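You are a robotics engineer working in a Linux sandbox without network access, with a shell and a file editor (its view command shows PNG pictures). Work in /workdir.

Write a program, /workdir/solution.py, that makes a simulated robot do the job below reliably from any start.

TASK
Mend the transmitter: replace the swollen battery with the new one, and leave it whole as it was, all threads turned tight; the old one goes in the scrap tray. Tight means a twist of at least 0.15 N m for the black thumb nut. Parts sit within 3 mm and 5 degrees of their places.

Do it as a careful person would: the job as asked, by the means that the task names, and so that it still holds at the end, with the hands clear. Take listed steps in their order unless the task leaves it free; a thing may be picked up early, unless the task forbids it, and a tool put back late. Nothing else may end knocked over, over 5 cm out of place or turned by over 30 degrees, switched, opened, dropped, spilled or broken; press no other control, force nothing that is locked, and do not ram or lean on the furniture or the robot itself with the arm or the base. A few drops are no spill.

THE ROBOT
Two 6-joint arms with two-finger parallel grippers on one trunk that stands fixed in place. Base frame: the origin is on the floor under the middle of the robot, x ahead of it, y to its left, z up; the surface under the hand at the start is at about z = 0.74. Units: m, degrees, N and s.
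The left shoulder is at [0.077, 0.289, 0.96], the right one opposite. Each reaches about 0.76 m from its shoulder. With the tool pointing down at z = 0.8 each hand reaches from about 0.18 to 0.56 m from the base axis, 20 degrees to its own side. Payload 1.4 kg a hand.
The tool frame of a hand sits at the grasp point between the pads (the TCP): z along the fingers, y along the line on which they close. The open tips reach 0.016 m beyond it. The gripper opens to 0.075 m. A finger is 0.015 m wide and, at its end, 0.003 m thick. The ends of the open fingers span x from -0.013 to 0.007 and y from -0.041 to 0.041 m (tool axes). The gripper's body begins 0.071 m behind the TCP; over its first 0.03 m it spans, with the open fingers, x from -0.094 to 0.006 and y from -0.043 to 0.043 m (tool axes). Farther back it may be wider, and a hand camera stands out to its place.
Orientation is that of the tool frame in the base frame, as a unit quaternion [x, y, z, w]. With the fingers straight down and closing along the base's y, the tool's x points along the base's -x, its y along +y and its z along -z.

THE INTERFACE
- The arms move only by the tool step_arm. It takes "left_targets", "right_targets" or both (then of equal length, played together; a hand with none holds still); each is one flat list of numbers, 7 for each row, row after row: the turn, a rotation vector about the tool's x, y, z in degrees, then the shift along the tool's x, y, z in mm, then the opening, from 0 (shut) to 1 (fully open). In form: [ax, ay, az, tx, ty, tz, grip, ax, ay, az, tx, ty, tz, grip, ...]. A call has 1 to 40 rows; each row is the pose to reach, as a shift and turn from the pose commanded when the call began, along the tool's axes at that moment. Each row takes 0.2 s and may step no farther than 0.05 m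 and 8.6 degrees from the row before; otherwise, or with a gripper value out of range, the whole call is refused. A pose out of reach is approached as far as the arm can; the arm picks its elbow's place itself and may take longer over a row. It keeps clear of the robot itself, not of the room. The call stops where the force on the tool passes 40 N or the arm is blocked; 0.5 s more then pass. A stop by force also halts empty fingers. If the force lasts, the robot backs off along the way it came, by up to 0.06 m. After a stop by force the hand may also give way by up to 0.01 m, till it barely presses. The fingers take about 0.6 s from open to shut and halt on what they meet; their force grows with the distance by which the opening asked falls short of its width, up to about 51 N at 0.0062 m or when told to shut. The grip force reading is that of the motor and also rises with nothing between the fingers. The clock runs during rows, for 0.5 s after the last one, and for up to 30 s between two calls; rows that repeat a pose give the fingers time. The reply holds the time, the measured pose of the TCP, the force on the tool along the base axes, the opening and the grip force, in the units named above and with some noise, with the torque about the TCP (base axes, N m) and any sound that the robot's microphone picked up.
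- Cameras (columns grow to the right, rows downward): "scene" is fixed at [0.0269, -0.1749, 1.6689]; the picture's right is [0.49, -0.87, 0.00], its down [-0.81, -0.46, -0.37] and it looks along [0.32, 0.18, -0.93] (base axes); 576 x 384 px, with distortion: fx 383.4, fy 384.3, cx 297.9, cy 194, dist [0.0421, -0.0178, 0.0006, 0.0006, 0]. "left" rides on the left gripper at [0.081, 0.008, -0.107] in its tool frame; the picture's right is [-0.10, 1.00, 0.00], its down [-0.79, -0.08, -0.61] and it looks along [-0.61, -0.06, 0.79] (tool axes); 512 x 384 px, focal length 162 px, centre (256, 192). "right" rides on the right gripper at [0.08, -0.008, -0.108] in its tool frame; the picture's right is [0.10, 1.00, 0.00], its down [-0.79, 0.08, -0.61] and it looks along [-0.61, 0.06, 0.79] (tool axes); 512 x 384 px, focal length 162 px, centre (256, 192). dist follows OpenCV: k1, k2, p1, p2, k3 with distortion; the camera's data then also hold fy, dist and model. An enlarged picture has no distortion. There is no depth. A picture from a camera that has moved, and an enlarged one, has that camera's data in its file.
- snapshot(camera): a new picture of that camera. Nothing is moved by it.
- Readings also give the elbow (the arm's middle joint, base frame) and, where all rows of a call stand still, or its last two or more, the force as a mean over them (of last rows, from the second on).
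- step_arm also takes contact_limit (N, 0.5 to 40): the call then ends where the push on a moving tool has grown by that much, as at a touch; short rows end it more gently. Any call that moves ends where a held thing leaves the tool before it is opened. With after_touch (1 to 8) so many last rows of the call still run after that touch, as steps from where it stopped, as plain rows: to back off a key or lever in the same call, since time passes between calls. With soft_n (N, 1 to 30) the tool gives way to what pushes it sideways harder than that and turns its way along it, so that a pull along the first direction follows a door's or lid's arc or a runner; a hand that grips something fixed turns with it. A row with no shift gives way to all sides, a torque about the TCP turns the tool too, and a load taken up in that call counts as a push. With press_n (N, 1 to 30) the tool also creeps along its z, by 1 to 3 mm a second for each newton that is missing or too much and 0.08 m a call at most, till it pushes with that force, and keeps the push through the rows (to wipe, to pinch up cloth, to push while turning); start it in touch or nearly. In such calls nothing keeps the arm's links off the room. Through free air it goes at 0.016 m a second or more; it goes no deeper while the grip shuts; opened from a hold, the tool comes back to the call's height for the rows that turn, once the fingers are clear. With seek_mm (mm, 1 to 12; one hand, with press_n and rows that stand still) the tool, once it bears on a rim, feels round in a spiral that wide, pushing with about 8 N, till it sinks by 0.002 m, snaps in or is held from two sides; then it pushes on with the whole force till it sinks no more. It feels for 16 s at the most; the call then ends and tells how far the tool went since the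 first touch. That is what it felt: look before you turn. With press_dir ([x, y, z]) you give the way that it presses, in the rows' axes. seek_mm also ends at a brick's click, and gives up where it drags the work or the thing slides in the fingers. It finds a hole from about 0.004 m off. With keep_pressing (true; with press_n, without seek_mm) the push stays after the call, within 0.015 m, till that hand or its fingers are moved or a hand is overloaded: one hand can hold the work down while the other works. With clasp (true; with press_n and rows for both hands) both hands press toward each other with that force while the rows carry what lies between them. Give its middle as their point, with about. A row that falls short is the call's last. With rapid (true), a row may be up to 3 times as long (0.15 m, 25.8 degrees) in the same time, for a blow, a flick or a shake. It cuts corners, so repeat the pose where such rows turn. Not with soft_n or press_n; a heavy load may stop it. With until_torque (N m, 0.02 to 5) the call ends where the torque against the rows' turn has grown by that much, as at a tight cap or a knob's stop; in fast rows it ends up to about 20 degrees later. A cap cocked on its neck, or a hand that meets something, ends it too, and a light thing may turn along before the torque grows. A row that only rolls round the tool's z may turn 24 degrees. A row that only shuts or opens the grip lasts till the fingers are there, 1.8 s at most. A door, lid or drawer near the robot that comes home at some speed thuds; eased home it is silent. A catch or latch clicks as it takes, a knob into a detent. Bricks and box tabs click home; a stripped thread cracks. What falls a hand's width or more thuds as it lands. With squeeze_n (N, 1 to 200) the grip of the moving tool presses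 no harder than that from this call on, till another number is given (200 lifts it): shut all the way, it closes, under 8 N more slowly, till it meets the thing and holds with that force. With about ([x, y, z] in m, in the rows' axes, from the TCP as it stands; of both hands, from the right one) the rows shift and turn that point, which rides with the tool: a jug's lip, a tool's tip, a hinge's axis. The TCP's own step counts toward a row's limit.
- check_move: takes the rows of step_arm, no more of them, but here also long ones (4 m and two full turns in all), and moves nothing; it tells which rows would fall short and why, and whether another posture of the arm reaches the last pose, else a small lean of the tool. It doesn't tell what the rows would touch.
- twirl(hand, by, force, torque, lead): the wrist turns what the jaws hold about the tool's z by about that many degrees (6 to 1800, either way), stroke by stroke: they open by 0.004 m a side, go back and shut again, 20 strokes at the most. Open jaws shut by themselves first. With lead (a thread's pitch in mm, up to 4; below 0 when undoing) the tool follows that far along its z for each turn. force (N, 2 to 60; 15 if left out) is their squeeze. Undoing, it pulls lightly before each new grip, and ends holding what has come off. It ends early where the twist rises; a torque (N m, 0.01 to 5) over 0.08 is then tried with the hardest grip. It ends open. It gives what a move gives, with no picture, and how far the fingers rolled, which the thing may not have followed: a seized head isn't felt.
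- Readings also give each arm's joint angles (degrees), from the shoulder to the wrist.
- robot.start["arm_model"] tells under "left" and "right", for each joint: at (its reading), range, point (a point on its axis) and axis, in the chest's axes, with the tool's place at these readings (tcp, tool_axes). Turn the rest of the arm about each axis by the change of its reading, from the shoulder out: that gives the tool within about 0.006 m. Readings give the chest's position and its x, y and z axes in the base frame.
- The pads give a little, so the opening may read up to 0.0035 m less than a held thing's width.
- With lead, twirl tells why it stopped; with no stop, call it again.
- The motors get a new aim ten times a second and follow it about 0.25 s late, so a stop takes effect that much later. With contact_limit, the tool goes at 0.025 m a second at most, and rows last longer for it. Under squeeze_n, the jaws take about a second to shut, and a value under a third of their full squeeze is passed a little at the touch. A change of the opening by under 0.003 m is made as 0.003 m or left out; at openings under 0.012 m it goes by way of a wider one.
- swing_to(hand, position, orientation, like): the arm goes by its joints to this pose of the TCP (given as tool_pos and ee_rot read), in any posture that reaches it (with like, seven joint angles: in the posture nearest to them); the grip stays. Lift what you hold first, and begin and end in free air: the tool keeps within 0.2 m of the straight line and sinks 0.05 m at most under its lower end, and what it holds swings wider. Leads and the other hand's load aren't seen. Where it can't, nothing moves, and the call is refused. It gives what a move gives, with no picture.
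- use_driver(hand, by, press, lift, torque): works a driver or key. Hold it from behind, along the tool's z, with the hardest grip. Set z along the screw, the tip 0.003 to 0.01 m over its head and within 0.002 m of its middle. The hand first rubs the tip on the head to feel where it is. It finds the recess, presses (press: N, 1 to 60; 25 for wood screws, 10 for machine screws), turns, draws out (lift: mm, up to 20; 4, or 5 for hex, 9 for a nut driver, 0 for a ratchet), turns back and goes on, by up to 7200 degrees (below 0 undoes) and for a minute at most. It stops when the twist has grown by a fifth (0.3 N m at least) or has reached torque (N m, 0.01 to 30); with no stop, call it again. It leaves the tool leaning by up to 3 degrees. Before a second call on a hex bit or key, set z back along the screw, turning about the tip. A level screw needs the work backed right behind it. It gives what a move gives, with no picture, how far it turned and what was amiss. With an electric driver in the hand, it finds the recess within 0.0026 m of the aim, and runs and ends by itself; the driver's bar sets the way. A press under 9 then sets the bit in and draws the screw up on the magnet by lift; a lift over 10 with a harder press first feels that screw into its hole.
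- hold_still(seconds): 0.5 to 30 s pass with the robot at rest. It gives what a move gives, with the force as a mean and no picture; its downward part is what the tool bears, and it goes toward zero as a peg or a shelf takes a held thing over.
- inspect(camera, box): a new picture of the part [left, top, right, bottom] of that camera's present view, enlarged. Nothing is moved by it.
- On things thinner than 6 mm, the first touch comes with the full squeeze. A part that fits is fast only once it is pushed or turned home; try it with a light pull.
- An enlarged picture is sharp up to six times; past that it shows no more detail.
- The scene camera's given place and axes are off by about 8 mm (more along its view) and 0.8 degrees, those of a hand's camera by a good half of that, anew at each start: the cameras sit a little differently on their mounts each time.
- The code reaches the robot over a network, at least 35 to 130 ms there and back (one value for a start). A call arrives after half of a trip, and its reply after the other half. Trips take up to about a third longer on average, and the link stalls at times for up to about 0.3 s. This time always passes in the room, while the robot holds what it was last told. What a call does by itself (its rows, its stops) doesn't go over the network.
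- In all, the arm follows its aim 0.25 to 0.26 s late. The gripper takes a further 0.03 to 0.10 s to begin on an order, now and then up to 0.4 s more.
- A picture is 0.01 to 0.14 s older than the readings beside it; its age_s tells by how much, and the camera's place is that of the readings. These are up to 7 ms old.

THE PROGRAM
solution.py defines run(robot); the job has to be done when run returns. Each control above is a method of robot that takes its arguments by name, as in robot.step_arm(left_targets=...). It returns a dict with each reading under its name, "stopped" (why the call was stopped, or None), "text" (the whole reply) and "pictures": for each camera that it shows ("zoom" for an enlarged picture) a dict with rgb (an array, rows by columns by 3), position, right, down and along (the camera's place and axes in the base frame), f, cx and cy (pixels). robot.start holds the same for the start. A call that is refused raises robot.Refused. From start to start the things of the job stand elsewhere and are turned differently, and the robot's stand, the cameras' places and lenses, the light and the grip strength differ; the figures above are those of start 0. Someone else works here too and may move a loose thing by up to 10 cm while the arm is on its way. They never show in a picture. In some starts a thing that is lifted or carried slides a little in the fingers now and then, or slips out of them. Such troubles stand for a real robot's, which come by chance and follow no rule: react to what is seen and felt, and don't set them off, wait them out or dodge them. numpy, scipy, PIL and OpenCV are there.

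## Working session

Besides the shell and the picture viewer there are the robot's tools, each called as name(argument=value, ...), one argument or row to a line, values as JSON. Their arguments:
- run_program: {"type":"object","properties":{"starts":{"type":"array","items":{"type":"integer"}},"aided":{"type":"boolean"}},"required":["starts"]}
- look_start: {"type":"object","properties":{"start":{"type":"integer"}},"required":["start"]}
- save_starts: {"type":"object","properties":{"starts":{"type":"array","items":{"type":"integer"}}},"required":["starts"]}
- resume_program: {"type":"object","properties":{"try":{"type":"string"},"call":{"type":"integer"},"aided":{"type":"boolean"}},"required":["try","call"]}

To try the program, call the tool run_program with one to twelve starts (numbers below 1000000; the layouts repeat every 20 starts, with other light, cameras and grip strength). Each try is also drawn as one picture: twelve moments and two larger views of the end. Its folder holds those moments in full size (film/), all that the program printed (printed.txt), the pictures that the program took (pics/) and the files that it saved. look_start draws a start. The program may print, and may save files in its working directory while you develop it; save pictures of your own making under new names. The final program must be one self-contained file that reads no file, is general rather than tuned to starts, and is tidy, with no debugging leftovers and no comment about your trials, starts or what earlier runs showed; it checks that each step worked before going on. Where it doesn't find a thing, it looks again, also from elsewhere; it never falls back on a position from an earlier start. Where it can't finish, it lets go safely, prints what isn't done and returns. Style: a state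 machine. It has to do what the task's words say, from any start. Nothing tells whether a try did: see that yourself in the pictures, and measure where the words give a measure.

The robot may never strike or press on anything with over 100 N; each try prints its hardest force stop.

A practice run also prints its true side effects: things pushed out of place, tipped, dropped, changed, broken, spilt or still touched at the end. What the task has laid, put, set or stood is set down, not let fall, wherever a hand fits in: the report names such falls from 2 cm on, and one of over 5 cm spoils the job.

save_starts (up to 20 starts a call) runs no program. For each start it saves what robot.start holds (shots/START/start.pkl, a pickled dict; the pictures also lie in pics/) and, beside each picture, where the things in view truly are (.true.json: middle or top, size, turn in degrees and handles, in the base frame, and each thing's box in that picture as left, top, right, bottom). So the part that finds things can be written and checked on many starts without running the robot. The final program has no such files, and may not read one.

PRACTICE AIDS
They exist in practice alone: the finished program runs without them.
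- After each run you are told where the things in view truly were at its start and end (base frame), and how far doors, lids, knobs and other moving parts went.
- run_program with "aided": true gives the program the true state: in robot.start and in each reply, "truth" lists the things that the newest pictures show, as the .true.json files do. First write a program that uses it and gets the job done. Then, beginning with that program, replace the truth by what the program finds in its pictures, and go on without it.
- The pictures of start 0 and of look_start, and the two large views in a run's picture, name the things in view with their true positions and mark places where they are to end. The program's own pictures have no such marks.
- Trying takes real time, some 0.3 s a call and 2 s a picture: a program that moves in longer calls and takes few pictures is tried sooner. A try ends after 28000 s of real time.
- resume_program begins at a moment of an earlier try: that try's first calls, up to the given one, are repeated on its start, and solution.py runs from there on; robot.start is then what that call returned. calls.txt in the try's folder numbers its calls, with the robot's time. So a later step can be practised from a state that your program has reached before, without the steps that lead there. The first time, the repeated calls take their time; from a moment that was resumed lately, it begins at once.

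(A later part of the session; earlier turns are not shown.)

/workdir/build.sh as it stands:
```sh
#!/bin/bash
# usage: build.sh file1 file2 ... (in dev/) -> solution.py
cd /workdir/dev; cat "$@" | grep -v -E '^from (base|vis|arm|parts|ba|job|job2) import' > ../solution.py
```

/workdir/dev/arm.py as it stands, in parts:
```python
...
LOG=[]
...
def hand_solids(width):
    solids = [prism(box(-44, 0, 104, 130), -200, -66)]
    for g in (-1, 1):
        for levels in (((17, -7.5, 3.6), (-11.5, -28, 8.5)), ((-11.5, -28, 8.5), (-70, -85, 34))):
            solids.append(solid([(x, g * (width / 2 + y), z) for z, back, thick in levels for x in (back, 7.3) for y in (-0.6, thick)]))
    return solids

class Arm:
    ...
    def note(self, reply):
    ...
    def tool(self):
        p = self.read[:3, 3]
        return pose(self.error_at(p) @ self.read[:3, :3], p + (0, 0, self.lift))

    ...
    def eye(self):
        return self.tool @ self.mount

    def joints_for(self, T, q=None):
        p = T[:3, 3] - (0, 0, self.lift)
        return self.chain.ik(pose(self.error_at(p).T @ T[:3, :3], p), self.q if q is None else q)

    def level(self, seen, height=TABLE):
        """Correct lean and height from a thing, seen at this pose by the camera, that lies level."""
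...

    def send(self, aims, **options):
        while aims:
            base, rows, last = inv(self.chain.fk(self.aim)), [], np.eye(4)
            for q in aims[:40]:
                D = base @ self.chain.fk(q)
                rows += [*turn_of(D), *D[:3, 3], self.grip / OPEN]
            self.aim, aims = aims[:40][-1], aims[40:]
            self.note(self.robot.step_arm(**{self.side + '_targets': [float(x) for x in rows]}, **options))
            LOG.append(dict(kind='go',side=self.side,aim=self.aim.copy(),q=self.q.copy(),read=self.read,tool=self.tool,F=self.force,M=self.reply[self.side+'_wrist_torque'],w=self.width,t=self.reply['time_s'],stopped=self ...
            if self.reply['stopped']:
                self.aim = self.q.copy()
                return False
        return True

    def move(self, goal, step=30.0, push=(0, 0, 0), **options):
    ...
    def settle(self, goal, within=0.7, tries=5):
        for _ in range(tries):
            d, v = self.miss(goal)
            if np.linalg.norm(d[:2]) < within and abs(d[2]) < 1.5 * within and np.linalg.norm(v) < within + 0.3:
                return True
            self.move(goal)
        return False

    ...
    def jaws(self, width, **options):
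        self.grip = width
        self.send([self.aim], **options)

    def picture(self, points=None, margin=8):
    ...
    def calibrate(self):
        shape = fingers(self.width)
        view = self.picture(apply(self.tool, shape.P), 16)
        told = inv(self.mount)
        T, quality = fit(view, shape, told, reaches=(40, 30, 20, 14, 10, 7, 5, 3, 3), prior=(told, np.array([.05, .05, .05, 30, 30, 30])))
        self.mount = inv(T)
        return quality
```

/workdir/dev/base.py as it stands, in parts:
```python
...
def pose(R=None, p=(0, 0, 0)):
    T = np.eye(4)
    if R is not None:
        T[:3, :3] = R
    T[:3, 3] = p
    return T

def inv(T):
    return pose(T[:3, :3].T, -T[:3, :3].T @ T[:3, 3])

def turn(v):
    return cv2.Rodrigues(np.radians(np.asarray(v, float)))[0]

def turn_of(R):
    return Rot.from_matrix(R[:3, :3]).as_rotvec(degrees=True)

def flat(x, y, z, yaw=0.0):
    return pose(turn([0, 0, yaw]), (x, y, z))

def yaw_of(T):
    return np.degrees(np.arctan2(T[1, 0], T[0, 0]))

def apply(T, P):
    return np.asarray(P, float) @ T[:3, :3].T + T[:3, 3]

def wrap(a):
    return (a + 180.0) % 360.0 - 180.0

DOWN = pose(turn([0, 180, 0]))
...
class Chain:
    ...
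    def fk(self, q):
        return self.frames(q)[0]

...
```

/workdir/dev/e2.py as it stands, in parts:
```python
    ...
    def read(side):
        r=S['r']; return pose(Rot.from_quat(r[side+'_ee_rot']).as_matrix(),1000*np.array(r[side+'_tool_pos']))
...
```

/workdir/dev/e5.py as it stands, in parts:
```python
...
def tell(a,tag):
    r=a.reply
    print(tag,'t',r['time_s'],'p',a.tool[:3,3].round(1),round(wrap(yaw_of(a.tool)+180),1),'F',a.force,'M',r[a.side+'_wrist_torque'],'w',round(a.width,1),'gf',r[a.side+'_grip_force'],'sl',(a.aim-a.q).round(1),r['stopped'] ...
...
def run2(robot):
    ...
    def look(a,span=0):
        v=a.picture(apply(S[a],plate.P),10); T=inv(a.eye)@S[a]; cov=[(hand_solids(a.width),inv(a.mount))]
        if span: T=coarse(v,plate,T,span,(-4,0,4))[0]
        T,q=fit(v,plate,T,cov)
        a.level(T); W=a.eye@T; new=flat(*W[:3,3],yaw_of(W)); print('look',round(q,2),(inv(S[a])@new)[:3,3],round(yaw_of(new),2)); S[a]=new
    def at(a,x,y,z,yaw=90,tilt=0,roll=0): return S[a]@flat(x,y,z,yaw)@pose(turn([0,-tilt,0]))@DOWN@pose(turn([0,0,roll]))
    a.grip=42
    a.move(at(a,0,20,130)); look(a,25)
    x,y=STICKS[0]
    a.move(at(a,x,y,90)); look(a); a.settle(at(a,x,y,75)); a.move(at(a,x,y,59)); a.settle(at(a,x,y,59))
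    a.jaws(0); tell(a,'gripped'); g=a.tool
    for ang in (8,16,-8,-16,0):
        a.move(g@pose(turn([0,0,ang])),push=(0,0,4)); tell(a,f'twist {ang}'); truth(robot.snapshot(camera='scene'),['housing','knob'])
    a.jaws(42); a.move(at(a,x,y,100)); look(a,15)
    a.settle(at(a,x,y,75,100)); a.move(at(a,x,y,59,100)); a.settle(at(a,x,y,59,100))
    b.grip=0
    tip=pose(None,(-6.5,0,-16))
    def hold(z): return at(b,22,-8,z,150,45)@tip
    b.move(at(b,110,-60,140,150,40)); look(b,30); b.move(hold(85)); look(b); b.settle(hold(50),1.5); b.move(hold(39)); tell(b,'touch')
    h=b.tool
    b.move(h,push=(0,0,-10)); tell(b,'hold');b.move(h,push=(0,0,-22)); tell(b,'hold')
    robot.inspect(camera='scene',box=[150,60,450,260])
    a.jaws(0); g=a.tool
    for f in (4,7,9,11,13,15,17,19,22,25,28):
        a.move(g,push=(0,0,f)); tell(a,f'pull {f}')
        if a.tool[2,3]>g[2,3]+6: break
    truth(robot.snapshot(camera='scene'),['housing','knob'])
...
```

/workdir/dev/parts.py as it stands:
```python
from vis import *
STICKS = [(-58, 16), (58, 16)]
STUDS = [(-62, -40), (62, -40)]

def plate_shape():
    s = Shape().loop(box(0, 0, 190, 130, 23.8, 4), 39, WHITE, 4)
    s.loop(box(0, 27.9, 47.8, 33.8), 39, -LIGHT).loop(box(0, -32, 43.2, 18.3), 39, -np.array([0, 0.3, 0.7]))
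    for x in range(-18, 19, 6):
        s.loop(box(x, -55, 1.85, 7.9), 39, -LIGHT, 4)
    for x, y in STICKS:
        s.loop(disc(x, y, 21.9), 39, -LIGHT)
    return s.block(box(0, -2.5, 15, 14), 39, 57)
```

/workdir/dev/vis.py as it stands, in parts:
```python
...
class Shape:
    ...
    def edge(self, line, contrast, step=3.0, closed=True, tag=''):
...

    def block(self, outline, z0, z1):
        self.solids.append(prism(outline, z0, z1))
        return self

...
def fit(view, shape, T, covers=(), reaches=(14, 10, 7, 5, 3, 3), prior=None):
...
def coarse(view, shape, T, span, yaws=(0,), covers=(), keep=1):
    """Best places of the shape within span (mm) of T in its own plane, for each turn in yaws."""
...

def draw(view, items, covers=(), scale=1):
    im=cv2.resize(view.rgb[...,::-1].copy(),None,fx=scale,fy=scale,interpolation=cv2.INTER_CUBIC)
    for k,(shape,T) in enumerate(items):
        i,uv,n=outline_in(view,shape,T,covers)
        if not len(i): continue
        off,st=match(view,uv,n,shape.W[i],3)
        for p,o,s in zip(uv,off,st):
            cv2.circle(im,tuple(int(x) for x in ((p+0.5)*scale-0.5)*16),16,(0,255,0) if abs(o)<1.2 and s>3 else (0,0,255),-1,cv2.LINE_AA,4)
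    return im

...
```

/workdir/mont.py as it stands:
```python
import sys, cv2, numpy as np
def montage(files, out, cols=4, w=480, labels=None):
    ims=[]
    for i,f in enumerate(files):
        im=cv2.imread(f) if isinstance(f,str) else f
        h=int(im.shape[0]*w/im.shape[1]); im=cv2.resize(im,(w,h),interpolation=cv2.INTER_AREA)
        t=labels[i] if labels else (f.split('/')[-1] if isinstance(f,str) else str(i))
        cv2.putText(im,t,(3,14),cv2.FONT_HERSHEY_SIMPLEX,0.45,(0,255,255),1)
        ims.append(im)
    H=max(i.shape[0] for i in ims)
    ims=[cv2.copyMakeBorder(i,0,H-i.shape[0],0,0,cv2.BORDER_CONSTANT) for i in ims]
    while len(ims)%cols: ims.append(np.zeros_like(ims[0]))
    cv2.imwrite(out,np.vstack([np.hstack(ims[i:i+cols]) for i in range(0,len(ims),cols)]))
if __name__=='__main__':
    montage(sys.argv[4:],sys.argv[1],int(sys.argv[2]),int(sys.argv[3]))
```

run_program(
  starts=[8],
  aided=true,
)

```text
start 8: the program crashed; ended at 32 s after 43 calls; force stops 0; side effects: rc board is still touched; picture: runs/008_start8/film.png
truly, at the start (base frame, m): transmitter housing middle [0.453, 0.177, 0.766], turned -84.0 degrees; screen board middle [0.416, 0.173, 0.774], turned -84.0 degrees; orange key pad middle [0.384, 0.17, 0.776], turned -84.0 degrees; white face plate middle [0.416, 0.173, 0.785], turned -84.0 degrees; new battery middle [0.454, -0.202, 0.749], turned 85.0 degrees; black thumb nut middle [0.37, 0.23, 0.786], turned -84.0 degrees; black thumb nut middle [0.383, 0.107, 0.786], turned -84.0 degrees; blue stick knob middle [0.426, 0.232, 0.79], turned -84.0 degrees; blue stick knob middle [0.438, 0.117, 0.79], turned -84.0 degrees; scrap top [0.37, -0.061, 0.744], turned -73.0 degrees; scrap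 tray middle [0.37, -0.061, 0.754], turned -73.0 degrees; leaflet middle [0.721, 0.185, 0.873], turned -94.0 degrees
truly, at the end (base frame, m): transmitter housing middle [0.454, 0.176, 0.766], turned -86.0 degrees; screen board middle [0.417, 0.174, 0.774], turned -86.0 degrees; orange key pad middle [0.385, 0.172, 0.776], turned -86.0 degrees; white face plate middle [0.417, 0.173, 0.785], turned -86.0 degrees; new battery middle [0.454, -0.202, 0.749], turned 85.0 degrees; black thumb nut middle [0.373, 0.233, 0.786], turned -86.0 degrees; black thumb nut middle [0.381, 0.109, 0.786], turned -86.0 degrees; blue stick knob middle [0.429, 0.232, 0.79], turned -83.0 degrees; blue stick knob middle [0.436, 0.116, 0.79], turned -86.0 degrees; scrap top [0.37, -0.061, 0.744], turned -73.0 degrees; scrap tray middle [0.37, -0.061, 0.754], turned -73.0 degrees; leaflet middle [0.721, 0.185, 0.873], turned -94.0 degrees
 0.79] -99.0 0 [0.025, 0.025, 0.018]
    blue stick knob [0.437, 0.117, 0.79] -86.0 0 [0.025, 0.025, 0.018]
twist -8 t 11.9 p [421.7 231.1 800.2] 15.9 F [ 0.5 -0.7 -3.5] M [-0.12, -0.11, -0.07] w 23.4 gf 55.3 sl [-0.3 -1.8  0.4 -0.7 -0.   1.6] None []
    transmitter housing [0.451, 0.177, 0.766] -81.0 0 [0.194, 0.205, 0.052]
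    blue stick knob [0.421, 0.231, 0.79] -77.0 0 [0.025, 0.025, 0.018]
    blue stick knob [0.439, 0.116, 0.79] -81.0 0 [0.025, 0.025, 0.018]
twist -16 t 13.1 p [422.4 231.4 800.3] 24.2 F [ 3.1 -0.1 -2.2] M [-0.05, 0.12, -0.05] w 23.4 gf 55.3 sl [-0.2 -1.6  0.1 -0.4  0.2  1.3] None []
    transmitter housing [0.451, 0.177, 0.766] -81.0 0 [0.194, 0.205, 0.052]
    blue stick knob [0.421, 0.231, 0.79] -69.0 0 [0.025, 0.025, 0.018]
    blue stick knob [0.439, 0.117, 0.79] -81.0 0 [0.025, 0.025, 0.018]
twist 0 t 14.3 p [426.8 230.6 801.5] 10.1 F [-2.1 -0.9 -2.3] M [0.15, 0.13, 0.09] w 23.4 gf 54.9 sl [ 0.3  0.1 -1.4  1.2  0.1 -1.4] None []
    transmitter housing [0.453, 0.175, 0.768] -86.0 1 [0.194, 0.205, 0.052]
    blue stick knob [0.428, 0.232, 0.792] -83.0 1 [0.025, 0.025, 0.018]
    blue stick knob [0.435, 0.116, 0.792] -86.0 1 [0.025, 0.025, 0.018]
look 0.95 [ 0.74 -0.32  0.  ] -83.92
look 0.27 [-24.9    8.07   0.  ] -90.57
look 0.25 [ 6.74 -1.94  0.  ] -89.22
touch t 32.0 p [416.6 170.9 812. ] 61.4 F [-0.2 -0.4  3.2] M [-0.04, -0.03, 0.01] w 0.0 gf 42.2 sl [-0.1  1.6  0.9  1.3 -0.3  0.3] None []
Traceback (most recent call last):
  File "solution.py", line 412, in run
    try: run2(robot)
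         ~~~~^^^^^^^
  File "solution.py", line 438, in run2
    b.move(h,push=(0,0,-10)); tell(b,'hold');b.move(h,push=(0,0,-22)); tell(b,'hold')
    ~~~~~~^^^^^^^^^^^^^^^^^^
  File "solution.py", line 351, in move
    ok = self.send(aims, **options)
  File "solution.py", line 334, in send
    self.note(self.robot.step_arm(**{self.side + '_targets': [float(x) for x in rows]}, **options))
              ~~~~~~~~~~~~~~~~~~~^^^^^^^^^^^^^^^^^^^^^^^^^^^^^^^^^^^^^^^^^^^^^^^^^^^^^^^^^^^^^^^^^
Refused: row 1 steps farther than a row can; nothing moved
```

```bash
cd /workdir; R=$(ls -d runs/* | tail -1); head -42 $R/printed.txt | cut -c1-250; python3 mont.py m.png 3 500 $(ls $R/pics/*zoom.png | tail -6)
```

```text
0.9714285714285714 0.9094366271673224
look 0.97 [ 2.63 -1.09  0.  ] -81.15
look 0.94 [-1.85  3.89  0.  ] -80.98
gripped t 8.4 p [425.3 231.3 799.6] 9.1 F [-0.7  0.8  1.7] M [0.03, -0.03, -0.01] w 23.4 gf 55.1 sl [ 0.1  0.8  0.4 -0.4 -0.1  0. ] None []
twist 8 t 9.4 p [425.9 231.  800.5] 1.8 F [-3.2 -0.8 -4.2] M [0.12, 0.01, 0.08] w 23.4 gf 55.2 sl [ 0.3 -0.5 -0.7  1.1 -0.1 -1.1] None []
    transmitter housing [0.454, 0.177, 0.767] -85.0 0 [0.194, 0.205, 0.052]
    blue stick knob [0.427, 0.233, 0.79] -91.0 0 [0.025, 0.025, 0.018]
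    blue stick knob [0.437, 0.117, 0.79] -85.0 0 [0.025, 0.025, 0.018]
twist 16 t 10.4 p [426.9 230.9 800.6] -6.3 F [-1.6  0.  -2.6] M [0.05, 0.12, 0.09] w 23.4 gf 55.3 sl [ 0.3 -0.3 -0.8  1.   0.3 -1. ] None []
    transmitter housing [0.454, 0.176, 0.767] -86.0 0 [0.194, 0.205, 0.052]
    blue stick knob [0.428, 0.232, 0.79] -99.0 0 [0.025, 0.025, 0.018]
    blue stick knob [0.437, 0.117, 0.79] -86.0 0 [0.025, 0.025, 0.018]
twist -8 t 11.9 p [421.7 231.1 800.2] 15.9 F [ 0.5 -0.7 -3.5] M [-0.12, -0.11, -0.07] w 23.4 gf 55.3 sl [-0.3 -1.8  0.4 -0.7 -0.   1.6] None []
    transmitter housing [0.451, 0.177, 0.766] -81.0 0 [0.194, 0.205, 0.052]
    blue stick knob [0.421, 0.231, 0.79] -77.0 0 [0.025, 0.025, 0.018]
    blue stick knob [0.439, 0.116, 0.79] -81.0 0 [0.025, 0.025, 0.018]
twist -16 t 13.1 p [422.4 231.4 800.3] 24.2 F [ 3.1 -0.1 -2.2] M [-0.05, 0.12, -0.05] w 23.4 gf 55.3 sl [-0.2 -1.6  0.1 -0.4  0.2  1.3] None []
    transmitter housing [0.451, 0.177, 0.766] -81.0 0 [0.194, 0.205, 0.052]
    blue stick knob [0.421, 0.231, 0.79] -69.0 0 [0.025, 0.025, 0.018]
    blue stick knob [0.439, 0.117, 0.79] -81.0 0 [0.025, 0.025, 0.018]
twist 0 t 14.3 p [426.8 230.6 801.5] 10.1 F [-2.1 -0.9 -2.3] M [0.15, 0.13, 0.09] w 23.4 gf 54.9 sl [ 0.3  0.1 -1.4  1.2  0.1 -1.4] None []
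    transmitter housing [0.453, 0.175, 0.768] -86.0 1 [0.194, 0.205, 0.052]
    blue stick knob [0.428, 0.232, 0.792] -83.0 1 [0.025, 0.025, 0.018]
    blue stick knob [0.435, 0.116, 0.792] -86.0 1 [0.025, 0.025, 0.018]
look 0.95 [ 0.74 -0.32  0.  ] -83.92
look 0.27 [-24.9    8.07   0.  ] -90.57
look 0.25 [ 6.74 -1.94  0.  ] -89.22
touch t 32.0 p [416.6 170.9 812. ] 61.4 F [-0.2 -0.4  3.2] M [-0.04, -0.03, 0.01] w 0.0 gf 42.2 sl [-0.1  1.6  0.9  1.3 -0.3  0.3] None []
Traceback (most recent call last):
  File "solution.py", line 412, in run
    try: run2(robot)
         ~~~~^^^^^^^
  File "solution.py", line 438, in run2
    b.move(h,push=(0,0,-10)); tell(b,'hold');b.move(h,push=(0,0,-22)); tell(b,'hold')
    ~~~~~~^^^^^^^^^^^^^^^^^^
  File "solution.py", line 351, in move
    ok = self.send(aims, **options)
  File "solution.py", line 334, in send
```

View /workdir/m.png

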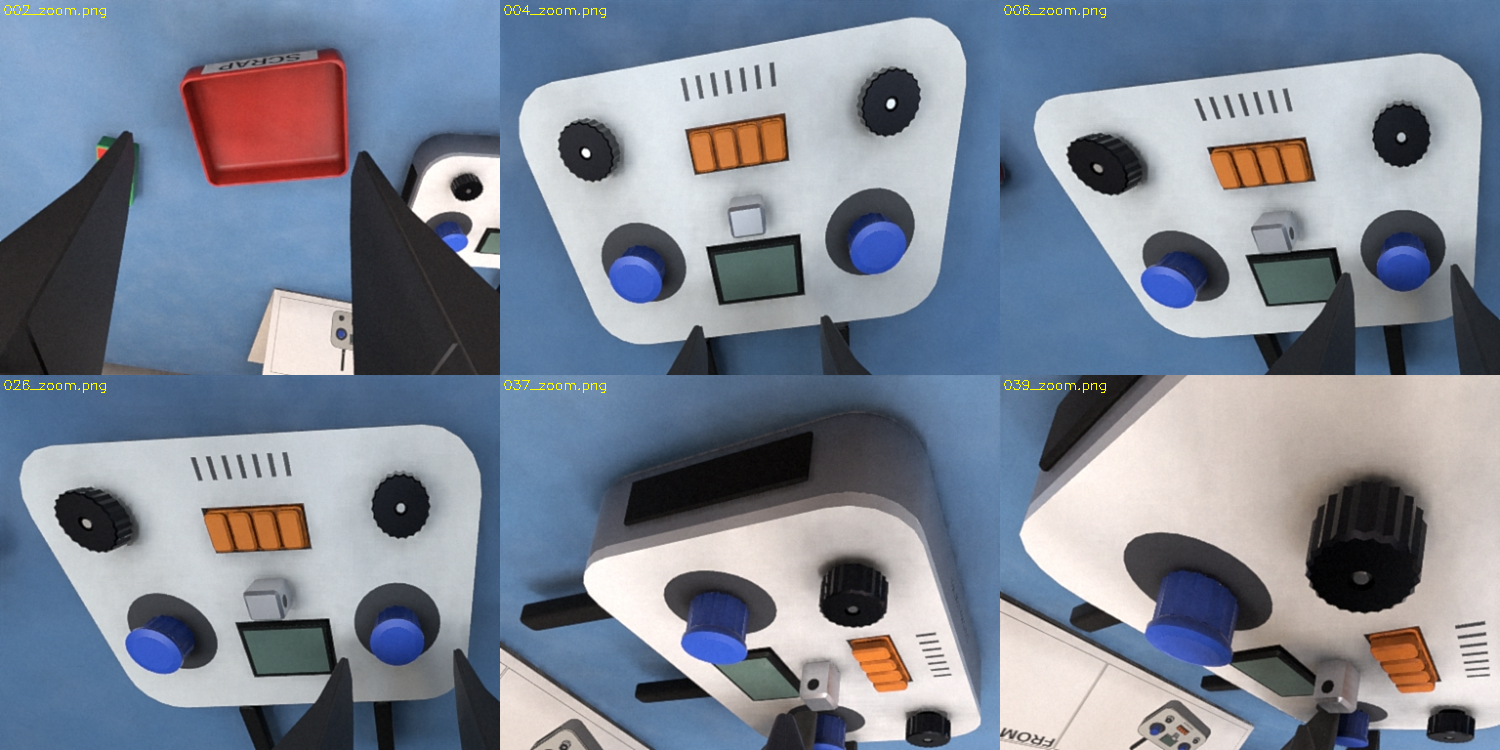

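```bash
cd /workdir/dev; python3 - <<'EOF'
s=open('arm.py').read()
s=s.replace("""    def send(self, aims, **options):
        while aims:
""","""    def send(self, route, **options):
        aims, last = [], self.aim
        for q in route:
            D = inv(self.chain.fk(last)) @ self.chain.fk(q)
            n = int(max(np.linalg.norm(turn_of(D)) / 8.0, np.linalg.norm(D[:3, 3]) / 45)) + 1
            aims += [last + (q - last) * (k + 1) / n for k in range(n)]
            last = q
        while aims:
""")
open('arm.py','w').write(s)
s=open('e5.py').read()
i=s.index("    a.jaws(0); tell(a,'gripped')"); j=s.index("    a.settle(at(a,x,y,75,100))")
s=s[:i]+s[j:]
s=s.replace("a.settle(at(a,x,y,75)); a.move(at(a,x,y,59)); a.settle(at(a,x,y,59))","")
s=s.replace("b.move(at(b,110,-60,140,150,40)); look(b,30); b.move(hold(85)); look(b);","b.move(at(b,130,-60,170,150,10)); look(b,30); b.move(at(b,70,-40,150,150,30)); look(b,10); b.move(hold(85)); look(b,6);")
open('e5.py','w').write(s)
EOF
../build.sh base.py vis.py arm.py parts.py e5.py
```

```text
(no output)
```

run_program(
  starts=[8],
  aided=true,
)

```text
start 8: the program ran to its end; ended at 27 s after 36 calls; force stops 0; side effects: rc face is still touched; rc knob is still touched; picture: runs/009_start8/film.png
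truly, at the start (base frame, m): transmitter housing middle [0.453, 0.177, 0.766], turned -84.0 degrees; screen board middle [0.416, 0.173, 0.774], turned -84.0 degrees; orange key pad middle [0.384, 0.17, 0.776], turned -84.0 degrees; white face plate middle [0.416, 0.173, 0.785], turned -84.0 degrees; new battery middle [0.454, -0.202, 0.749], turned 85.0 degrees; black thumb nut middle [0.37, 0.23, 0.786], turned -84.0 degrees; black thumb nut middle [0.383, 0.107, 0.786], turned -84.0 degrees; blue stick knob middle [0.426, 0.232, 0.79], turned -84.0 degrees; blue stick knob middle [0.438, 0.117, 0.79], turned -84.0 degrees; scrap top [0.37, -0.061, 0.744], turned -73.0 degrees; scrap tray middle [0.37, -0.061, 0.754], turned -73.0 degrees; leaflet middle [0.721, 0.185, 0.873], turned -94.0 degrees
truly, at the end (base frame, m): transmitter housing middle [0.453, 0.177, 0.766], turned -84.0 degrees; screen board middle [0.416, 0.173, 0.774], turned -84.0 degrees; orange key pad middle [0.384, 0.17, 0.776], turned -84.0 degrees; white face plate middle [0.416, 0.173, 0.785], turned -84.0 degrees; new battery middle [0.454, -0.202, 0.749], turned 85.0 degrees; black thumb nut middle [0.37, 0.23, 0.786], turned -84.0 degrees; black thumb nut middle [0.383, 0.107, 0.786], turned -84.0 degrees; blue stick knob middle [0.423, 0.233, 0.827], turned -84.0 degrees; blue stick knob middle [0.438, 0.117, 0.79], turned -84.0 degrees; scrap top [0.37, -0.061, 0.744], turned -73.0 degrees; scrap tray middle [0.37, -0.061, 0.754], turned -73.0 degrees; leaflet middle [0.721, 0.185, 0.873], turned -94.0 degrees
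0.9714285714285714 0.9094366271673224
look 0.97 [ 2.49 -1.45  0.  ] -81.35
look 0.95 [-1.98  4.19  0.  ] -81.02
look 0.42 [-21.9   -6.79   0.  ] -85.24
look 0.92 [10.97 -0.68  0.  ] -83.49
look 0.8 [3.72 0.37 0.  ] -82.68
touch t 18.8 p [400.2 150.7 795. ] 67.1 F [-0.6  0.3 -0.1] M [-0.04, 0.0, -0.04] w 0.0 gf 37.0 sl [-0.2  0.6  0.3 -0.2 -0.5 -0.6] None []
hold t 19.8 p [397.8 149.7 790.1] 67.2 F [-0.9  0.3 10.2] M [0.0, 0.0, -0.01] w 0.0 gf 36.3 sl [-0.3  3.9  2.6  8.2  1.2 -0.3] None []
hold t 21.4 p [398.1 152.6 794. ] 67.2 F [-0.9 -0.8  1.6] M [0.06, -0.03, 0.01] w 0.0 gf 36.7 sl [0. 0. 0. 0. 0. 0.] stopped in row 3 (right hand): the arm was blocked (hand on something outside); the commanded pose is now the measured one ['stops so far: 1', 'stopped in row 3 (right hand): the arm was blocked (hand on something outside); the commanded pose is now the measured one']
pull 4 t 23.7 p [425.  230.9 800.4] 18.9 F [-1.5  0.9 -3.8] M [0.04, -0.02, -0.03] w 23.1 gf 55.0 sl [-0.  -1.4  0.1  0.2  0.   0.2] None ['stops so far: 1']
pull 7 t 24.5 p [425.  232.5 800.7] 19.1 F [-1.8 -1.2 -5.9] M [0.06, -0.05, 0.0] w 23.1 gf 55.4 sl [-0.1 -2.2 -0.3  0.8 -0.3  0.2] None ['stops so far: 1']
pull 9 t 25.3 p [427.6 230.1 813.9] 18.8 F [ 1.3 -0.2 -0.8] M [0.02, 0.01, 0.04] w 23.1 gf 55.1 sl [ 0.1 -1.3  0.4 -0.4 -0.4  0.2] None ['heard: pop', 'stops so far: 1']
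    transmitter housing [0.453, 0.177, 0.766] -84.0 0 [0.194, 0.205, 0.052]
    blue stick knob [0.427, 0.232, 0.804] -84.0 1 [0.025, 0.025, 0.018]
    blue stick knob [0.438, 0.117, 0.79] -84.0 0 [0.025, 0.025, 0.018]
up t 26.1 p [423.8 232.9 837.3] 19.1 F [ 0.8 -1.  -0.7] M [-0.03, -0.06, -0.02] w 23.1 gf 55.0 sl [-0.1 -1.3 -0.2 -0.1  0.7  0.4] None ['stops so far: 1']
look 0.81 [-0.22  0.19  0.  ] -80.91
    transmitter housing [0.453, 0.177, 0.766] -84.0 0 [0.194, 0.205, 0.052]
    blue stick knob [0.423, 0.233, 0.827] -84.0 1 [0.025, 0.025, 0.018]
    blue stick knob [0.438, 0.117, 0.79] -84.0 0 [0.025, 0.025, 0.018]
```

```bash
cd /workdir; R=$(ls -d runs/* | tail -1); head -22 $R/printed.txt | cut -c1-250; python3 mont.py m.png 3 500 $(ls $R/pics/*zoom.png | tail -6)
```

```text
0.9714285714285714 0.9094366271673224
look 0.97 [ 2.49 -1.45  0.  ] -81.35
look 0.95 [-1.98  4.19  0.  ] -81.02
look 0.42 [-21.9   -6.79   0.  ] -85.24
look 0.92 [10.97 -0.68  0.  ] -83.49
look 0.8 [3.72 0.37 0.  ] -82.68
touch t 18.8 p [400.2 150.7 795. ] 67.1 F [-0.6  0.3 -0.1] M [-0.04, 0.0, -0.04] w 0.0 gf 37.0 sl [-0.2  0.6  0.3 -0.2 -0.5 -0.6] None []
hold t 19.8 p [397.8 149.7 790.1] 67.2 F [-0.9  0.3 10.2] M [0.0, 0.0, -0.01] w 0.0 gf 36.3 sl [-0.3  3.9  2.6  8.2  1.2 -0.3] None []
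hold t 21.4 p [398.1 152.6 794. ] 67.2 F [-0.9 -0.8  1.6] M [0.06, -0.03, 0.01] w 0.0 gf 36.7 sl [0. 0. 0. 0. 0. 0.] stopped in row 3 (right hand): the arm was blocked (hand on something outside); the commanded pose is now the measured one ['stops so
pull 4 t 23.7 p [425.  230.9 800.4] 18.9 F [-1.5  0.9 -3.8] M [0.04, -0.02, -0.03] w 23.1 gf 55.0 sl [-0.  -1.4  0.1  0.2  0.   0.2] None ['stops so far: 1']
pull 7 t 24.5 p [425.  232.5 800.7] 19.1 F [-1.8 -1.2 -5.9] M [0.06, -0.05, 0.0] w 23.1 gf 55.4 sl [-0.1 -2.2 -0.3  0.8 -0.3  0.2] None ['stops so far: 1']
pull 9 t 25.3 p [427.6 230.1 813.9] 18.8 F [ 1.3 -0.2 -0.8] M [0.02, 0.01, 0.04] w 23.1 gf 55.1 sl [ 0.1 -1.3  0.4 -0.4 -0.4  0.2] None ['heard: pop', 'stops so far: 1']
    transmitter housing [0.453, 0.177, 0.766] -84.0 0 [0.194, 0.205, 0.052]
    blue stick knob [0.427, 0.232, 0.804] -84.0 1 [0.025, 0.025, 0.018]
    blue stick knob [0.438, 0.117, 0.79] -84.0 0 [0.025, 0.025, 0.018]
up t 26.1 p [423.8 232.9 837.3] 19.1 F [ 0.8 -1.  -0.7] M [-0.03, -0.06, -0.02] w 23.1 gf 55.0 sl [-0.1 -1.3 -0.2 -0.1  0.7  0.4] None ['stops so far: 1']
look 0.81 [-0.22  0.19  0.  ] -80.91
    transmitter housing [0.453, 0.177, 0.766] -84.0 0 [0.194, 0.205, 0.052]
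    blue stick knob [0.423, 0.233, 0.827] -84.0 1 [0.025, 0.025, 0.018]
    blue stick knob [0.438, 0.117, 0.79] -84.0 0 [0.025, 0.025, 0.018]
```

View /workdir/m.png

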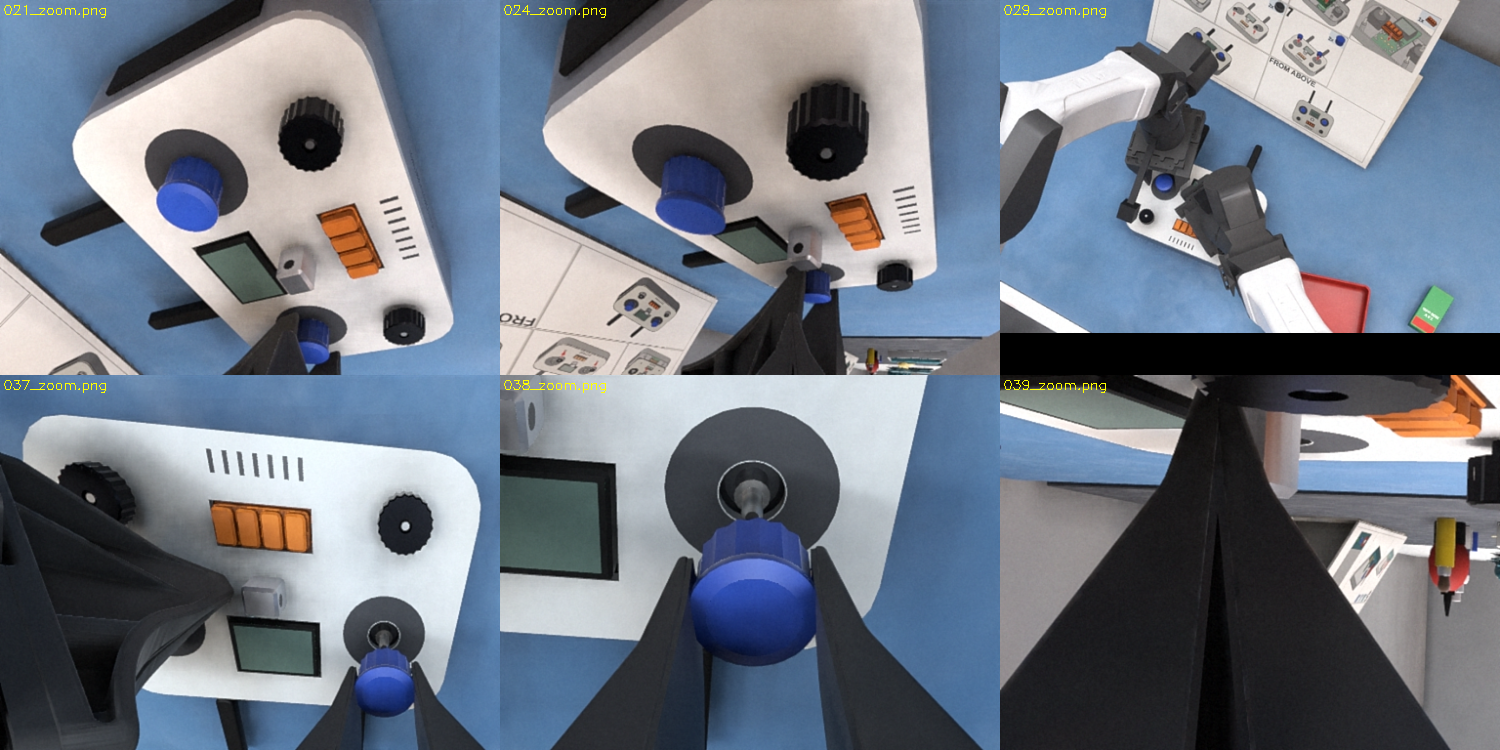

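```bash
cd /workdir
cd dev; python3 - <<'EOF'
s=open('vis.py').read()
s=s.replace("""    def block(self, outline, z0, z1):""","""    def silhouette(self, points, eye, contrast, step=1.5):
        ahead = points.mean(0) - eye
        right = np.cross(ahead, [0.01, 0.02, 1.0])
        rays = (points - eye) @ np.array([right, np.cross(right, ahead), ahead]).T
        return self.edge(points[ConvexHull(rays[:, :2] / rays[:, 2:]).vertices], contrast, step)

    def block(self, outline, z0, z1):""")
s=s.replace("def draw(","""def locate(view, shape, guess, covers=(), span=0, yaws=(0,), prior=None):
    best = (guess, 0.0)
    starts = coarse(view, shape, guess, span, yaws, covers, 3) if span else [guess]
    for attempt in range(2):
        for start in starts:
            T, quality = fit(view, shape, start, covers, (20, 14, 10, 7, 5, 3, 3) if span else (14, 10, 7, 5, 3, 3), None if prior is None else (start, prior))
            if quality > best[1]:
                best = (T, quality)
            if quality > 0.8:
                return best
        starts = coarse(view, shape, best[0], 10, (-3, 0, 3), covers, 2)
    return best

def draw(""")
open('vis.py','w').write(s)
EOF
cat > dbg.py <<'EOF'
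np.set_printoptions(precision=2,suppress=True,linewidth=200)
def tell(a,tag):
    r=a.reply
    print(tag,'t',r['time_s'],'p',a.tool[:3,3].round(1),round(wrap(yaw_of(a.tool)+180),1),'F',a.force,'M',r[a.side+'_wrist_torque'],'w',round(a.width,1),'gf',r[a.side+'_grip_force'],'sl',(a.aim-a.q).round(1),[l for l in r['text'].split('\n') if not l.startswith(('left_','right_','chest','time','left joints','right joints','stops so'))])
def truth(robot,names):
    for t in robot.snapshot(camera='scene').get('truth',[]):
        if any(n in t['name'] for n in names): print('   ',t['name'],t.get('centre'),t.get('yaw'),t.get('tilt'),t.get('size'))
def run(robot):
    try: run2(robot)
    finally:
        pickle.dump(dict(log=LOG,start={k:v for k,v in robot.start.items() if k!='pictures'}),open('log.pkl','wb'))
        print(' '*1500)
EOF
cat > e6.py <<'EOF'
def run2(robot):
    a=Arm(robot,'left'); b=Arm(robot,'right'); print(a.calibrate(),b.calibrate())
    P={t['name']:t for t in robot.start['truth']}['white face plate']; S={k:flat(P['centre'][0]*1000,P['centre'][1]*1000,740,P['yaw']) for k in (a,b)}
    plate=plate_shape()
    def look(a,span=0):
        v=a.picture(apply(S[a],plate.P),10); T=inv(a.eye)@S[a]; cov=[(hand_solids(a.width),inv(a.mount))]
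        T,q=locate(v,plate,T,cov,span,(-5,0,5))
        a.level(T); W=a.eye@T; new=flat(*W[:3,3],yaw_of(W)); print('look',round(q,2),(inv(S[a])@new)[:3,3],round(yaw_of(new),2)); S[a]=new
    def at(a,x,y,z,yaw=90,tilt=0,roll=0): return S[a]@flat(x,y,z,yaw)@pose(turn([0,-tilt,0]))@DOWN@pose(turn([0,0,roll]))
    def up(T,h): return pose(None,(0,0,h))@T
    def park(x,y,z,w):
        T=flat(x,y,740+z,0)@DOWN
        a.move(up(T,70)); a.move(up(T,8)); a.move(up(T,-3)); tell(a,'park'); a.picture(apply(a.tool,[[-25,-25,0],[25,25,20]])); a.jaws(w); a.move(up(T,25)); a.picture(apply(T,[[-25,-25,0],[25,25,20]])); a.move(up(T,100))
    a.grip=38; b.grip=0
    a.move(at(a,0,20,130)); look(a,25); a.move(at(a,-58,20,130))
    b.move(at(b,150,-40,190,160,10)); look(b,35)
    for n,(x,y),hold in ((1,STICKS[1],lambda z:at(b,86,10,z,170,55,-90)@pose(None,(0,0,-16))),(0,STICKS[0],lambda z:at(b,20,-6,z,160,45)@pose(None,(-6.5,0,-16)))):
        print(b.joints_for(hold(39)))
        b.move(hold(100)); look(b,15); b.move(hold(55)); b.settle(hold(50),1.5); b.move(hold(39)); b.move(b.tool,push=(0,0,-6)); tell(b,'hold')
        a.move(at(a,x,y,100)); look(a,10); a.settle(at(a,x,y,75)); a.move(at(a,x,y,59)); a.settle(at(a,x,y,59)); tell(a,'at knob')
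        robot.inspect(camera='scene',box=[150,60,450,260])
        a.jaws(0); g=a.tool
        for f in (5,7,8,9,10,12,14):
            a.move(g,push=(0,0,f)); tell(a,f'pull {f}')
            if a.tool[2,3]>g[2,3]+6: break
        a.move(at(a,x,y,100)); park(280+50*n,330,18,38)
        b.move(hold(100))
    b.move(at(b,250,-90,190,160,10))
    for n,(x,y) in enumerate(STUDS):
        a.move(at(a,x,y,100)); look(a,10); a.settle(at(a,x,y,73)); a.move(at(a,x,y,57.5)); a.settle(at(a,x,y,57.5)); tell(a,'at nut')
        for k in range(3):
            a.note(robot.twirl(hand='left',by=-720,lead=-1.0,force=20)); a.aim=a.q.copy(); tell(a,'twirl'); truth(robot,['nut','housing'])
            a.picture(apply(a.tool,[[-30,-30,0],[30,30,20]]))
            if a.width<24: break
        a.grip=0
        a.move(up(a.tool,15)); a.move(at(a,x,y,100)); a.picture(apply(a.tool,[[-30,-30,0],[30,30,50]])); park(280+50*n,390,17.5,38)
    a.move(at(a,0,-2.5,110)); look(a,10); a.grip=30; a.settle(at(a,0,-2.5,75)); a.move(at(a,0,-2.5,58)); a.settle(at(a,0,-2.5,58)); look(a); tell(a,'at lug')
    a.jaws(0)
    for z in (63,70,80,110):
        a.move(at(a,0,-2.5,z)); tell(a,'lift')
    look(a,10)
EOF
../build.sh base.py vis.py arm.py parts.py dbg.py e6.py
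```

```text
(no output)
```

run_program(
  starts=[8],
  aided=true,
)

```text
start 8: the program ran to its end; ended at 343 s after 149 calls; force stops 2, the hardest at 43 N; side effects: none; picture: runs/010_start8/film.png
truly, at the start (base frame, m): transmitter housing middle [0.453, 0.177, 0.766], turned -84.0 degrees; screen board middle [0.416, 0.173, 0.774], turned -84.0 degrees; orange key pad middle [0.384, 0.17, 0.776], turned -84.0 degrees; white face plate middle [0.416, 0.173, 0.785], turned -84.0 degrees; new battery middle [0.454, -0.202, 0.749], turned 85.0 degrees; black thumb nut middle [0.37, 0.23, 0.786], turned -84.0 degrees; black thumb nut middle [0.383, 0.107, 0.786], turned -84.0 degrees; blue stick knob middle [0.426, 0.232, 0.79], turned -84.0 degrees; blue stick knob middle [0.438, 0.117, 0.79], turned -84.0 degrees; scrap top [0.37, -0.061, 0.744], turned -73.0 degrees; scrap tray middle [0.37, -0.061, 0.754], turned -73.0 degrees; leaflet middle [0.721, 0.185, 0.873], turned -94.0 degrees
truly, at the end (base frame, m): transmitter housing middle [0.258, 0.294, 0.776], turned -158.0 degrees; screen board middle [0.243, 0.329, 0.781], turned -159.0 degrees; orange key pad middle [0.231, 0.359, 0.782], turned -159.0 degrees; white face plate middle [0.242, 0.329, 0.793], turned -158.0 degrees; new battery middle [0.454, -0.202, 0.749], turned 85.0 degrees; black thumb nut middle [0.284, 0.389, 0.801], turned -164.0 degrees; black thumb nut middle [0.17, 0.343, 0.783], turned -158.0 degrees; blue stick knob middle [0.237, 0.415, 0.749], turned -111.0 degrees; scrap top [0.37, -0.061, 0.744], turned -73.0 degrees; scrap tray middle [0.37, -0.061, 0.754], turned -73.0 degrees; leaflet middle [0.721, 0.185, 0.873], turned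 -94.0 degrees
 0.023, 0.014]
    black thumb nut [0.172, 0.344, 0.784] -157.0 8 [0.023, 0.023, 0.014]
park t 326.1 p [332.2 393.3 787.8] 0.3 F [-1.7 -1.  27. ] M [-0.01, 0.08, -0.06] w 0.0 gf 0.1 sl [ 0.2  5.8  2.  -6.3 -1.4 -0.6] []
look 0.03 [ 4.62 -4.91  0.  ] -77.14
look 0.04 [-7.04  7.48  0.  ] -73.79
at lug t 338.0 p [403.  157.5 798.8] 13.1 F [-1.4  0.9  0.5] M [0.0, -0.01, 0.02] w 30.0 gf 0.1 sl [ 0.2  0.4 -0.3  0.1 -0.3 -0.7] []
lift t 339.9 p [408.8 166.6 800.2] 16.9 F [ 2.2 -2.  -0.4] M [0.03, -0.03, 0.0] w 0.0 gf 42.1 sl [-0.  -1.   0.4 -0.3 -0.2 -0.1] []
lift t 340.7 p [406.7 167.  808.5] 16.3 F [-2.5  1.6 -0.2] M [-0.02, -0.08, 0.04] w 0.0 gf 42.9 sl [ 0.2 -0.8 -0.6  0.1  0.1 -0.6] []
lift t 341.5 p [408.1 166.7 818.1] 16.2 F [ 0.3  1.  -0.6] M [-0.01, 0.0, -0.01] w 0.0 gf 42.2 sl [ 0.2 -0.8 -0.7  0.5 -0.4 -0.4] []
lift t 342.5 p [407.8 166.4 848.1] 16.2 F [-1.6  0.8 -1.8] M [-0.01, -0.05, -0.03] w 0.0 gf 42.6 sl [ 0.1 -0.6 -1.   0.7 -0.3 -0.2] []
look 0.03 [ 9.4  -6.97  0.  ] -78.66
```

```bash
cd /workdir; R=$(ls -d runs/* | tail -1); cat $R/printed.txt | cut -c1-330; ls $R/pics/*zoom.png | wc -l; python3 mont.py m.png 5 320 $(ls $R/pics/*zoom.png | tail -n +4)
```

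```text
0.9714285714285714 0.9111764758517416
look 0.97 [ 2.21 -1.6   0.  ] -81.21
look 0.96 [-6.66 -1.66  0.  ] -84.82
[  37.31   47.08  115.99  -32.24   49.16 -117.77]
look 0.84 [ 5.94 -8.24  0.  ] -82.11
hold t 18.1 p [416.5  67.9 790.4] 169.2 F [ 1.7  1.5 -1.7] M [0.06, -0.05, 0.04] w 0.0 gf 36.8 sl [-0.9  3.1  1.  -1.9 -1.1 -4.5] []
look 0.96 [-0.03 -2.89  0.  ] -81.15
at knob t 22.2 p [436.5 115.8 798.3] 8.8 F [ 1.2 -1.1 -0.8] M [-0.02, 0.02, 0.02] w 38.0 gf 0.2 sl [ 0.2  1.1 -0.5  0.5  0.  -0.2] []
pull 5 t 24.3 p [434.9 115.6 796.3] 8.9 F [-2.8  2.9 -3.5] M [0.0, -0.02, -0.02] w 23.2 gf 54.6 sl [ 0.2 -1.  -0.9  1.  -0.3 -0.2] []
pull 7 t 25.1 p [435.  115.6 797.5] 8.8 F [-0.5  0.  -4. ] M [-0.01, 0.05, 0.0] w 23.2 gf 55.0 sl [ 0.3 -1.9 -1.1  1.3 -0.3 -0.2] []
pull 8 t 26.0 p [437.1 112.2 803.3] 9.1 F [ 1.2  0.1 -0.6] M [0.01, -0.02, -0.01] w 23.2 gf 55.0 sl [ 0.3 -1.  -1.   1.4  0.1  0.1] ['heard: pop']
park t 31.2 p [328.7 330.5 754.7] 0.1 F [-3.6 -0.6  2.2] M [0.01, 0.02, 0.02] w 23.2 gf 54.9 sl [-0.1  0.6 -0.6 -0.4 -0.3  0.3] []
[ 47.08  46.66  89.43  -0.73  66.08 -20.17]
look 0.93 [-2.68  2.37  0.  ] -82.53
hold t 47.7 p [395.7 138.4 812.6] 66.8 F [-2.3 -2.  -0.1] M [0.07, -0.01, 0.04] w 0.0 gf 36.3 sl [-0.1  2.5  3.1 -3.7 -0.4 -3.2] []
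look 0.86 [2.14 6.67 0.  ] -81.17
at knob t 55.7 p [426.6 228.5 798.7] 8.7 F [ 2.8 -0.9  0.2] M [0.01, -0.02, 0.01] w 38.2 gf 0.0 sl [ 0.3 -0.7  0.7 -0.3  0.1  0.5] []
pull 5 t 57.5 p [424.5 228.2 798.6] 8.8 F [ 1.5 -1.6 -3.8] M [0.02, 0.02, 0.0] w 23.4 gf 55.4 sl [ 0.2 -1.5 -0.4  0.9 -0.3  0.2] []
pull 7 t 58.4 p [424.3 227.4 798.6] 8.8 F [-1.7  1.7 -3.9] M [0.11, 0.03, -0.02] w 23.4 gf 55.3 sl [ 0.2 -1.1 -1.4  1.3 -0.2  0.3] []
pull 8 t 59.2 p [424.5 227.7 799.3] 8.8 F [-2.   1.1 -6.3] M [0.18, -0.05, 0.01] w 23.4 gf 55.5 sl [ 0.1 -1.5 -1.2  1.2 -0.6  0.2] []
pull 9 t 60.0 p [424.3 227.7 799.3] 8.8 F [ 1.1 -1.  -4.5] M [0.16, 0.04, -0.02] w 23.4 gf 54.7 sl [ 0.1 -1.7 -0.6  1.4 -0.4  0.1] []
pull 10 t 60.7 p [424.  228.2 799.5] 8.9 F [-0.1 -0.2 -4.5] M [0.14, -0.02, 0.0] w 23.4 gf 54.9 sl [ 0.1 -2.  -0.7  1.5 -1.  -0. ] []
pull 12 t 61.5 p [423.2 227.4 800.4] 8.7 F [ 1.9 -0.1 -6.2] M [0.21, -0.01, 0.0] w 23.4 gf 55.2 sl [ 0.1 -2.2 -1.1  2.  -1.2 -0.3] []
pull 14 t 62.3 p [424.5 229.7 804.2] 8.9 F [-2.8 -0.7 -6.4] M [0.28, -0.05, 0.05] w 23.4 gf 55.1 sl [ 0.  -2.5 -1.5  1.6 -1.4 -0.2] []
park t 67.0 p [277.7 330.3 756.5] 0.1 F [1.3 0.2 6.1] M [0.02, 0.03, -0.06] w 23.4 gf 54.7 sl [ 0.4  1.1  0.2 -0.9 -0.2  0.2] []
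look 0.96 [-11.05   1.28   0.  ] -81.07
at nut t 81.2 p [368.4 235.5 796.1] 8.8 F [-0.1 -0.2 -0.1] M [0.0, 0.0, -0.01] w 38.4 gf 0.0 sl [-0.  -0.8 -0.2  0.1  0.   0.4] []
twirl t 143.9 p [373.3 238.  799. ] 86.8 F [ 0.6 -0.4  0. ] M [0.02, 0.0, 0.06] w 75.0 gf 0.0 sl [0. 0. 0. 0. 0. 0.] ['fingers rolled: -440.0', 'strokes: 3']
    transmitter housing [0.455, 0.182, 0.766] -84.0 0 [0.194, 0.205, 0.052]
    black thumb nut [0.371, 0.236, 0.787] -10.0 0 [0.023, 0.023, 0.014]
    black thumb nut [0.385, 0.112, 0.786] -84.0 0 [0.023, 0.023, 0.014]
twirl t 217.3 p [374.2 237.1 797.2] 111.2 F [0.7 0.3 0.8] M [0.0, 0.02, -0.02] w 74.6 gf 0.0 sl [0. 0. 0. 0. 0. 0.] ['fingers rolled: -181.0', 'strokes: 3']
    transmitter housing [0.456, 0.182, 0.766] -84.0 0 [0.194, 0.205, 0.052]
    black thumb nut [0.372, 0.236, 0.787] 165.0 0 [0.023, 0.023, 0.014]
    black thumb nut [0.385, 0.113, 0.786] -84.0 0 [0.023, 0.023, 0.014]
twirl t 291.1 p [374.3 239.6 796.3] 113.3 F [0.4 0.1 0. ] M [0.01, 0.0, 0.01] w 75.0 gf 0.1 sl [0. 0. 0. 0. 0. 0.] ['fingers rolled: -161.0', 'strokes: 3']
    transmitter housing [0.456, 0.182, 0.766] -84.0 0 [0.194, 0.205, 0.052]
    black thumb nut [0.373, 0.236, 0.788] -31.0 0 [0.023, 0.023, 0.014]
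    black thumb nut [0.385, 0.113, 0.786] -84.0 0 [0.023, 0.023, 0.014]
park t 300.4 p [290.1 403.6 801. ] -0.6 F [-0.1  0.3  5.6] M [-0.16, -0.04, 0.02] w 21.5 gf 54.9 sl [0. 0. 0. 0. 0. 0.] ['stopped in row 2 (left hand): the force on the tool passed its limit at 40 N (the readings are from after the stop); the commanded pose is now the measured one']
look 0.03 [ 15.49 -11.    -0.  ] -79.25
at nut t 315.1 p [380.6  94.5 796.1] 10.7 F [-0.5  0.6  0.4] M [0.01, 0.02, 0.0] w 38.5 gf 0.1 sl [-0.3  0.2 -0.9  0.7  0.5  0.3] []
twirl t 319.2 p [381.   94.6 796.2] 10.8 F [-1.   1.2  0.2] M [0.0, 0.01, 0.01] w 0.0 gf 0.1 sl [0. 0. 0. 0. 0. 0.] ['fingers rolled: 0.0', 'strokes: 0', 'stopped: the jaws are shut, and hold nothing']
    transmitter housing [0.261, 0.297, 0.776] -157.0 8 [0.194, 0.205, 0.052]
    black thumb nut [0.285, 0.392, 0.801] -162.0 8 [0.023, 0.023, 0.014]
    black thumb nut [0.172, 0.344, 0.784] -157.0 8 [0.023, 0.023, 0.014]
park t 326.1 p [332.2 393.3 787.8] 0.3 F [-1.7 -1.  27. ] M [-0.01, 0.08, -0.06] w 0.0 gf 0.1 sl [ 0.2  5.8  2.  -6.3 -1.4 -0.6] []
look 0.03 [ 4.62 -4.91  0.  ] -77.14
look 0.04 [-7.04  7.48  0.  ] -73.79
at lug t 338.0 p [403.  157.5 798.8] 13.1 F [-1.4  0.9  0.5] M [0.0, -0.01, 0.02] w 30.0 gf 0.1 sl [ 0.2  0.4 -0.3  0.1 -0.3 -0.7] []
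lift t 339.9 p [408.8 166.6 800.2] 16.9 F [ 2.2 -2.  -0.4] M [0.03, -0.03, 0.0] w 0.0 gf 42.1 sl [-0.  -1.   0.4 -0.3 -0.2 -0.1] []
lift t 340.7 p [406.7 167.  808.5] 16.3 F [-2.5  1.6 -0.2] M [-0.02, -0.08, 0.04] w 0.0 gf 42.9 sl [ 0.2 -0.8 -0.6  0.1  0.1 -0.6] []
lift t 341.5 p [408.1 166.7 818.1] 16.2 F [ 0.3  1.  -0.6] M [-0.01, 0.0, -0.01] w 0.0 gf 42.2 sl [ 0.2 -0.8 -0.7  0.5 -0.4 -0.4] []
lift t 342.5 p [407.8 166.4 848.1] 16.2 F [-1.6  0.8 -1.8] M [-0.01, -0.05, -0.03] w 0.0 gf 42.6 sl [ 0.1 -0.6 -1.   0.7 -0.3 -0.2] []
look 0.03 [ 9.4  -6.97  0.  ] -78.66
                                                                                                                                                                                                                                                                                                                                          
29
```

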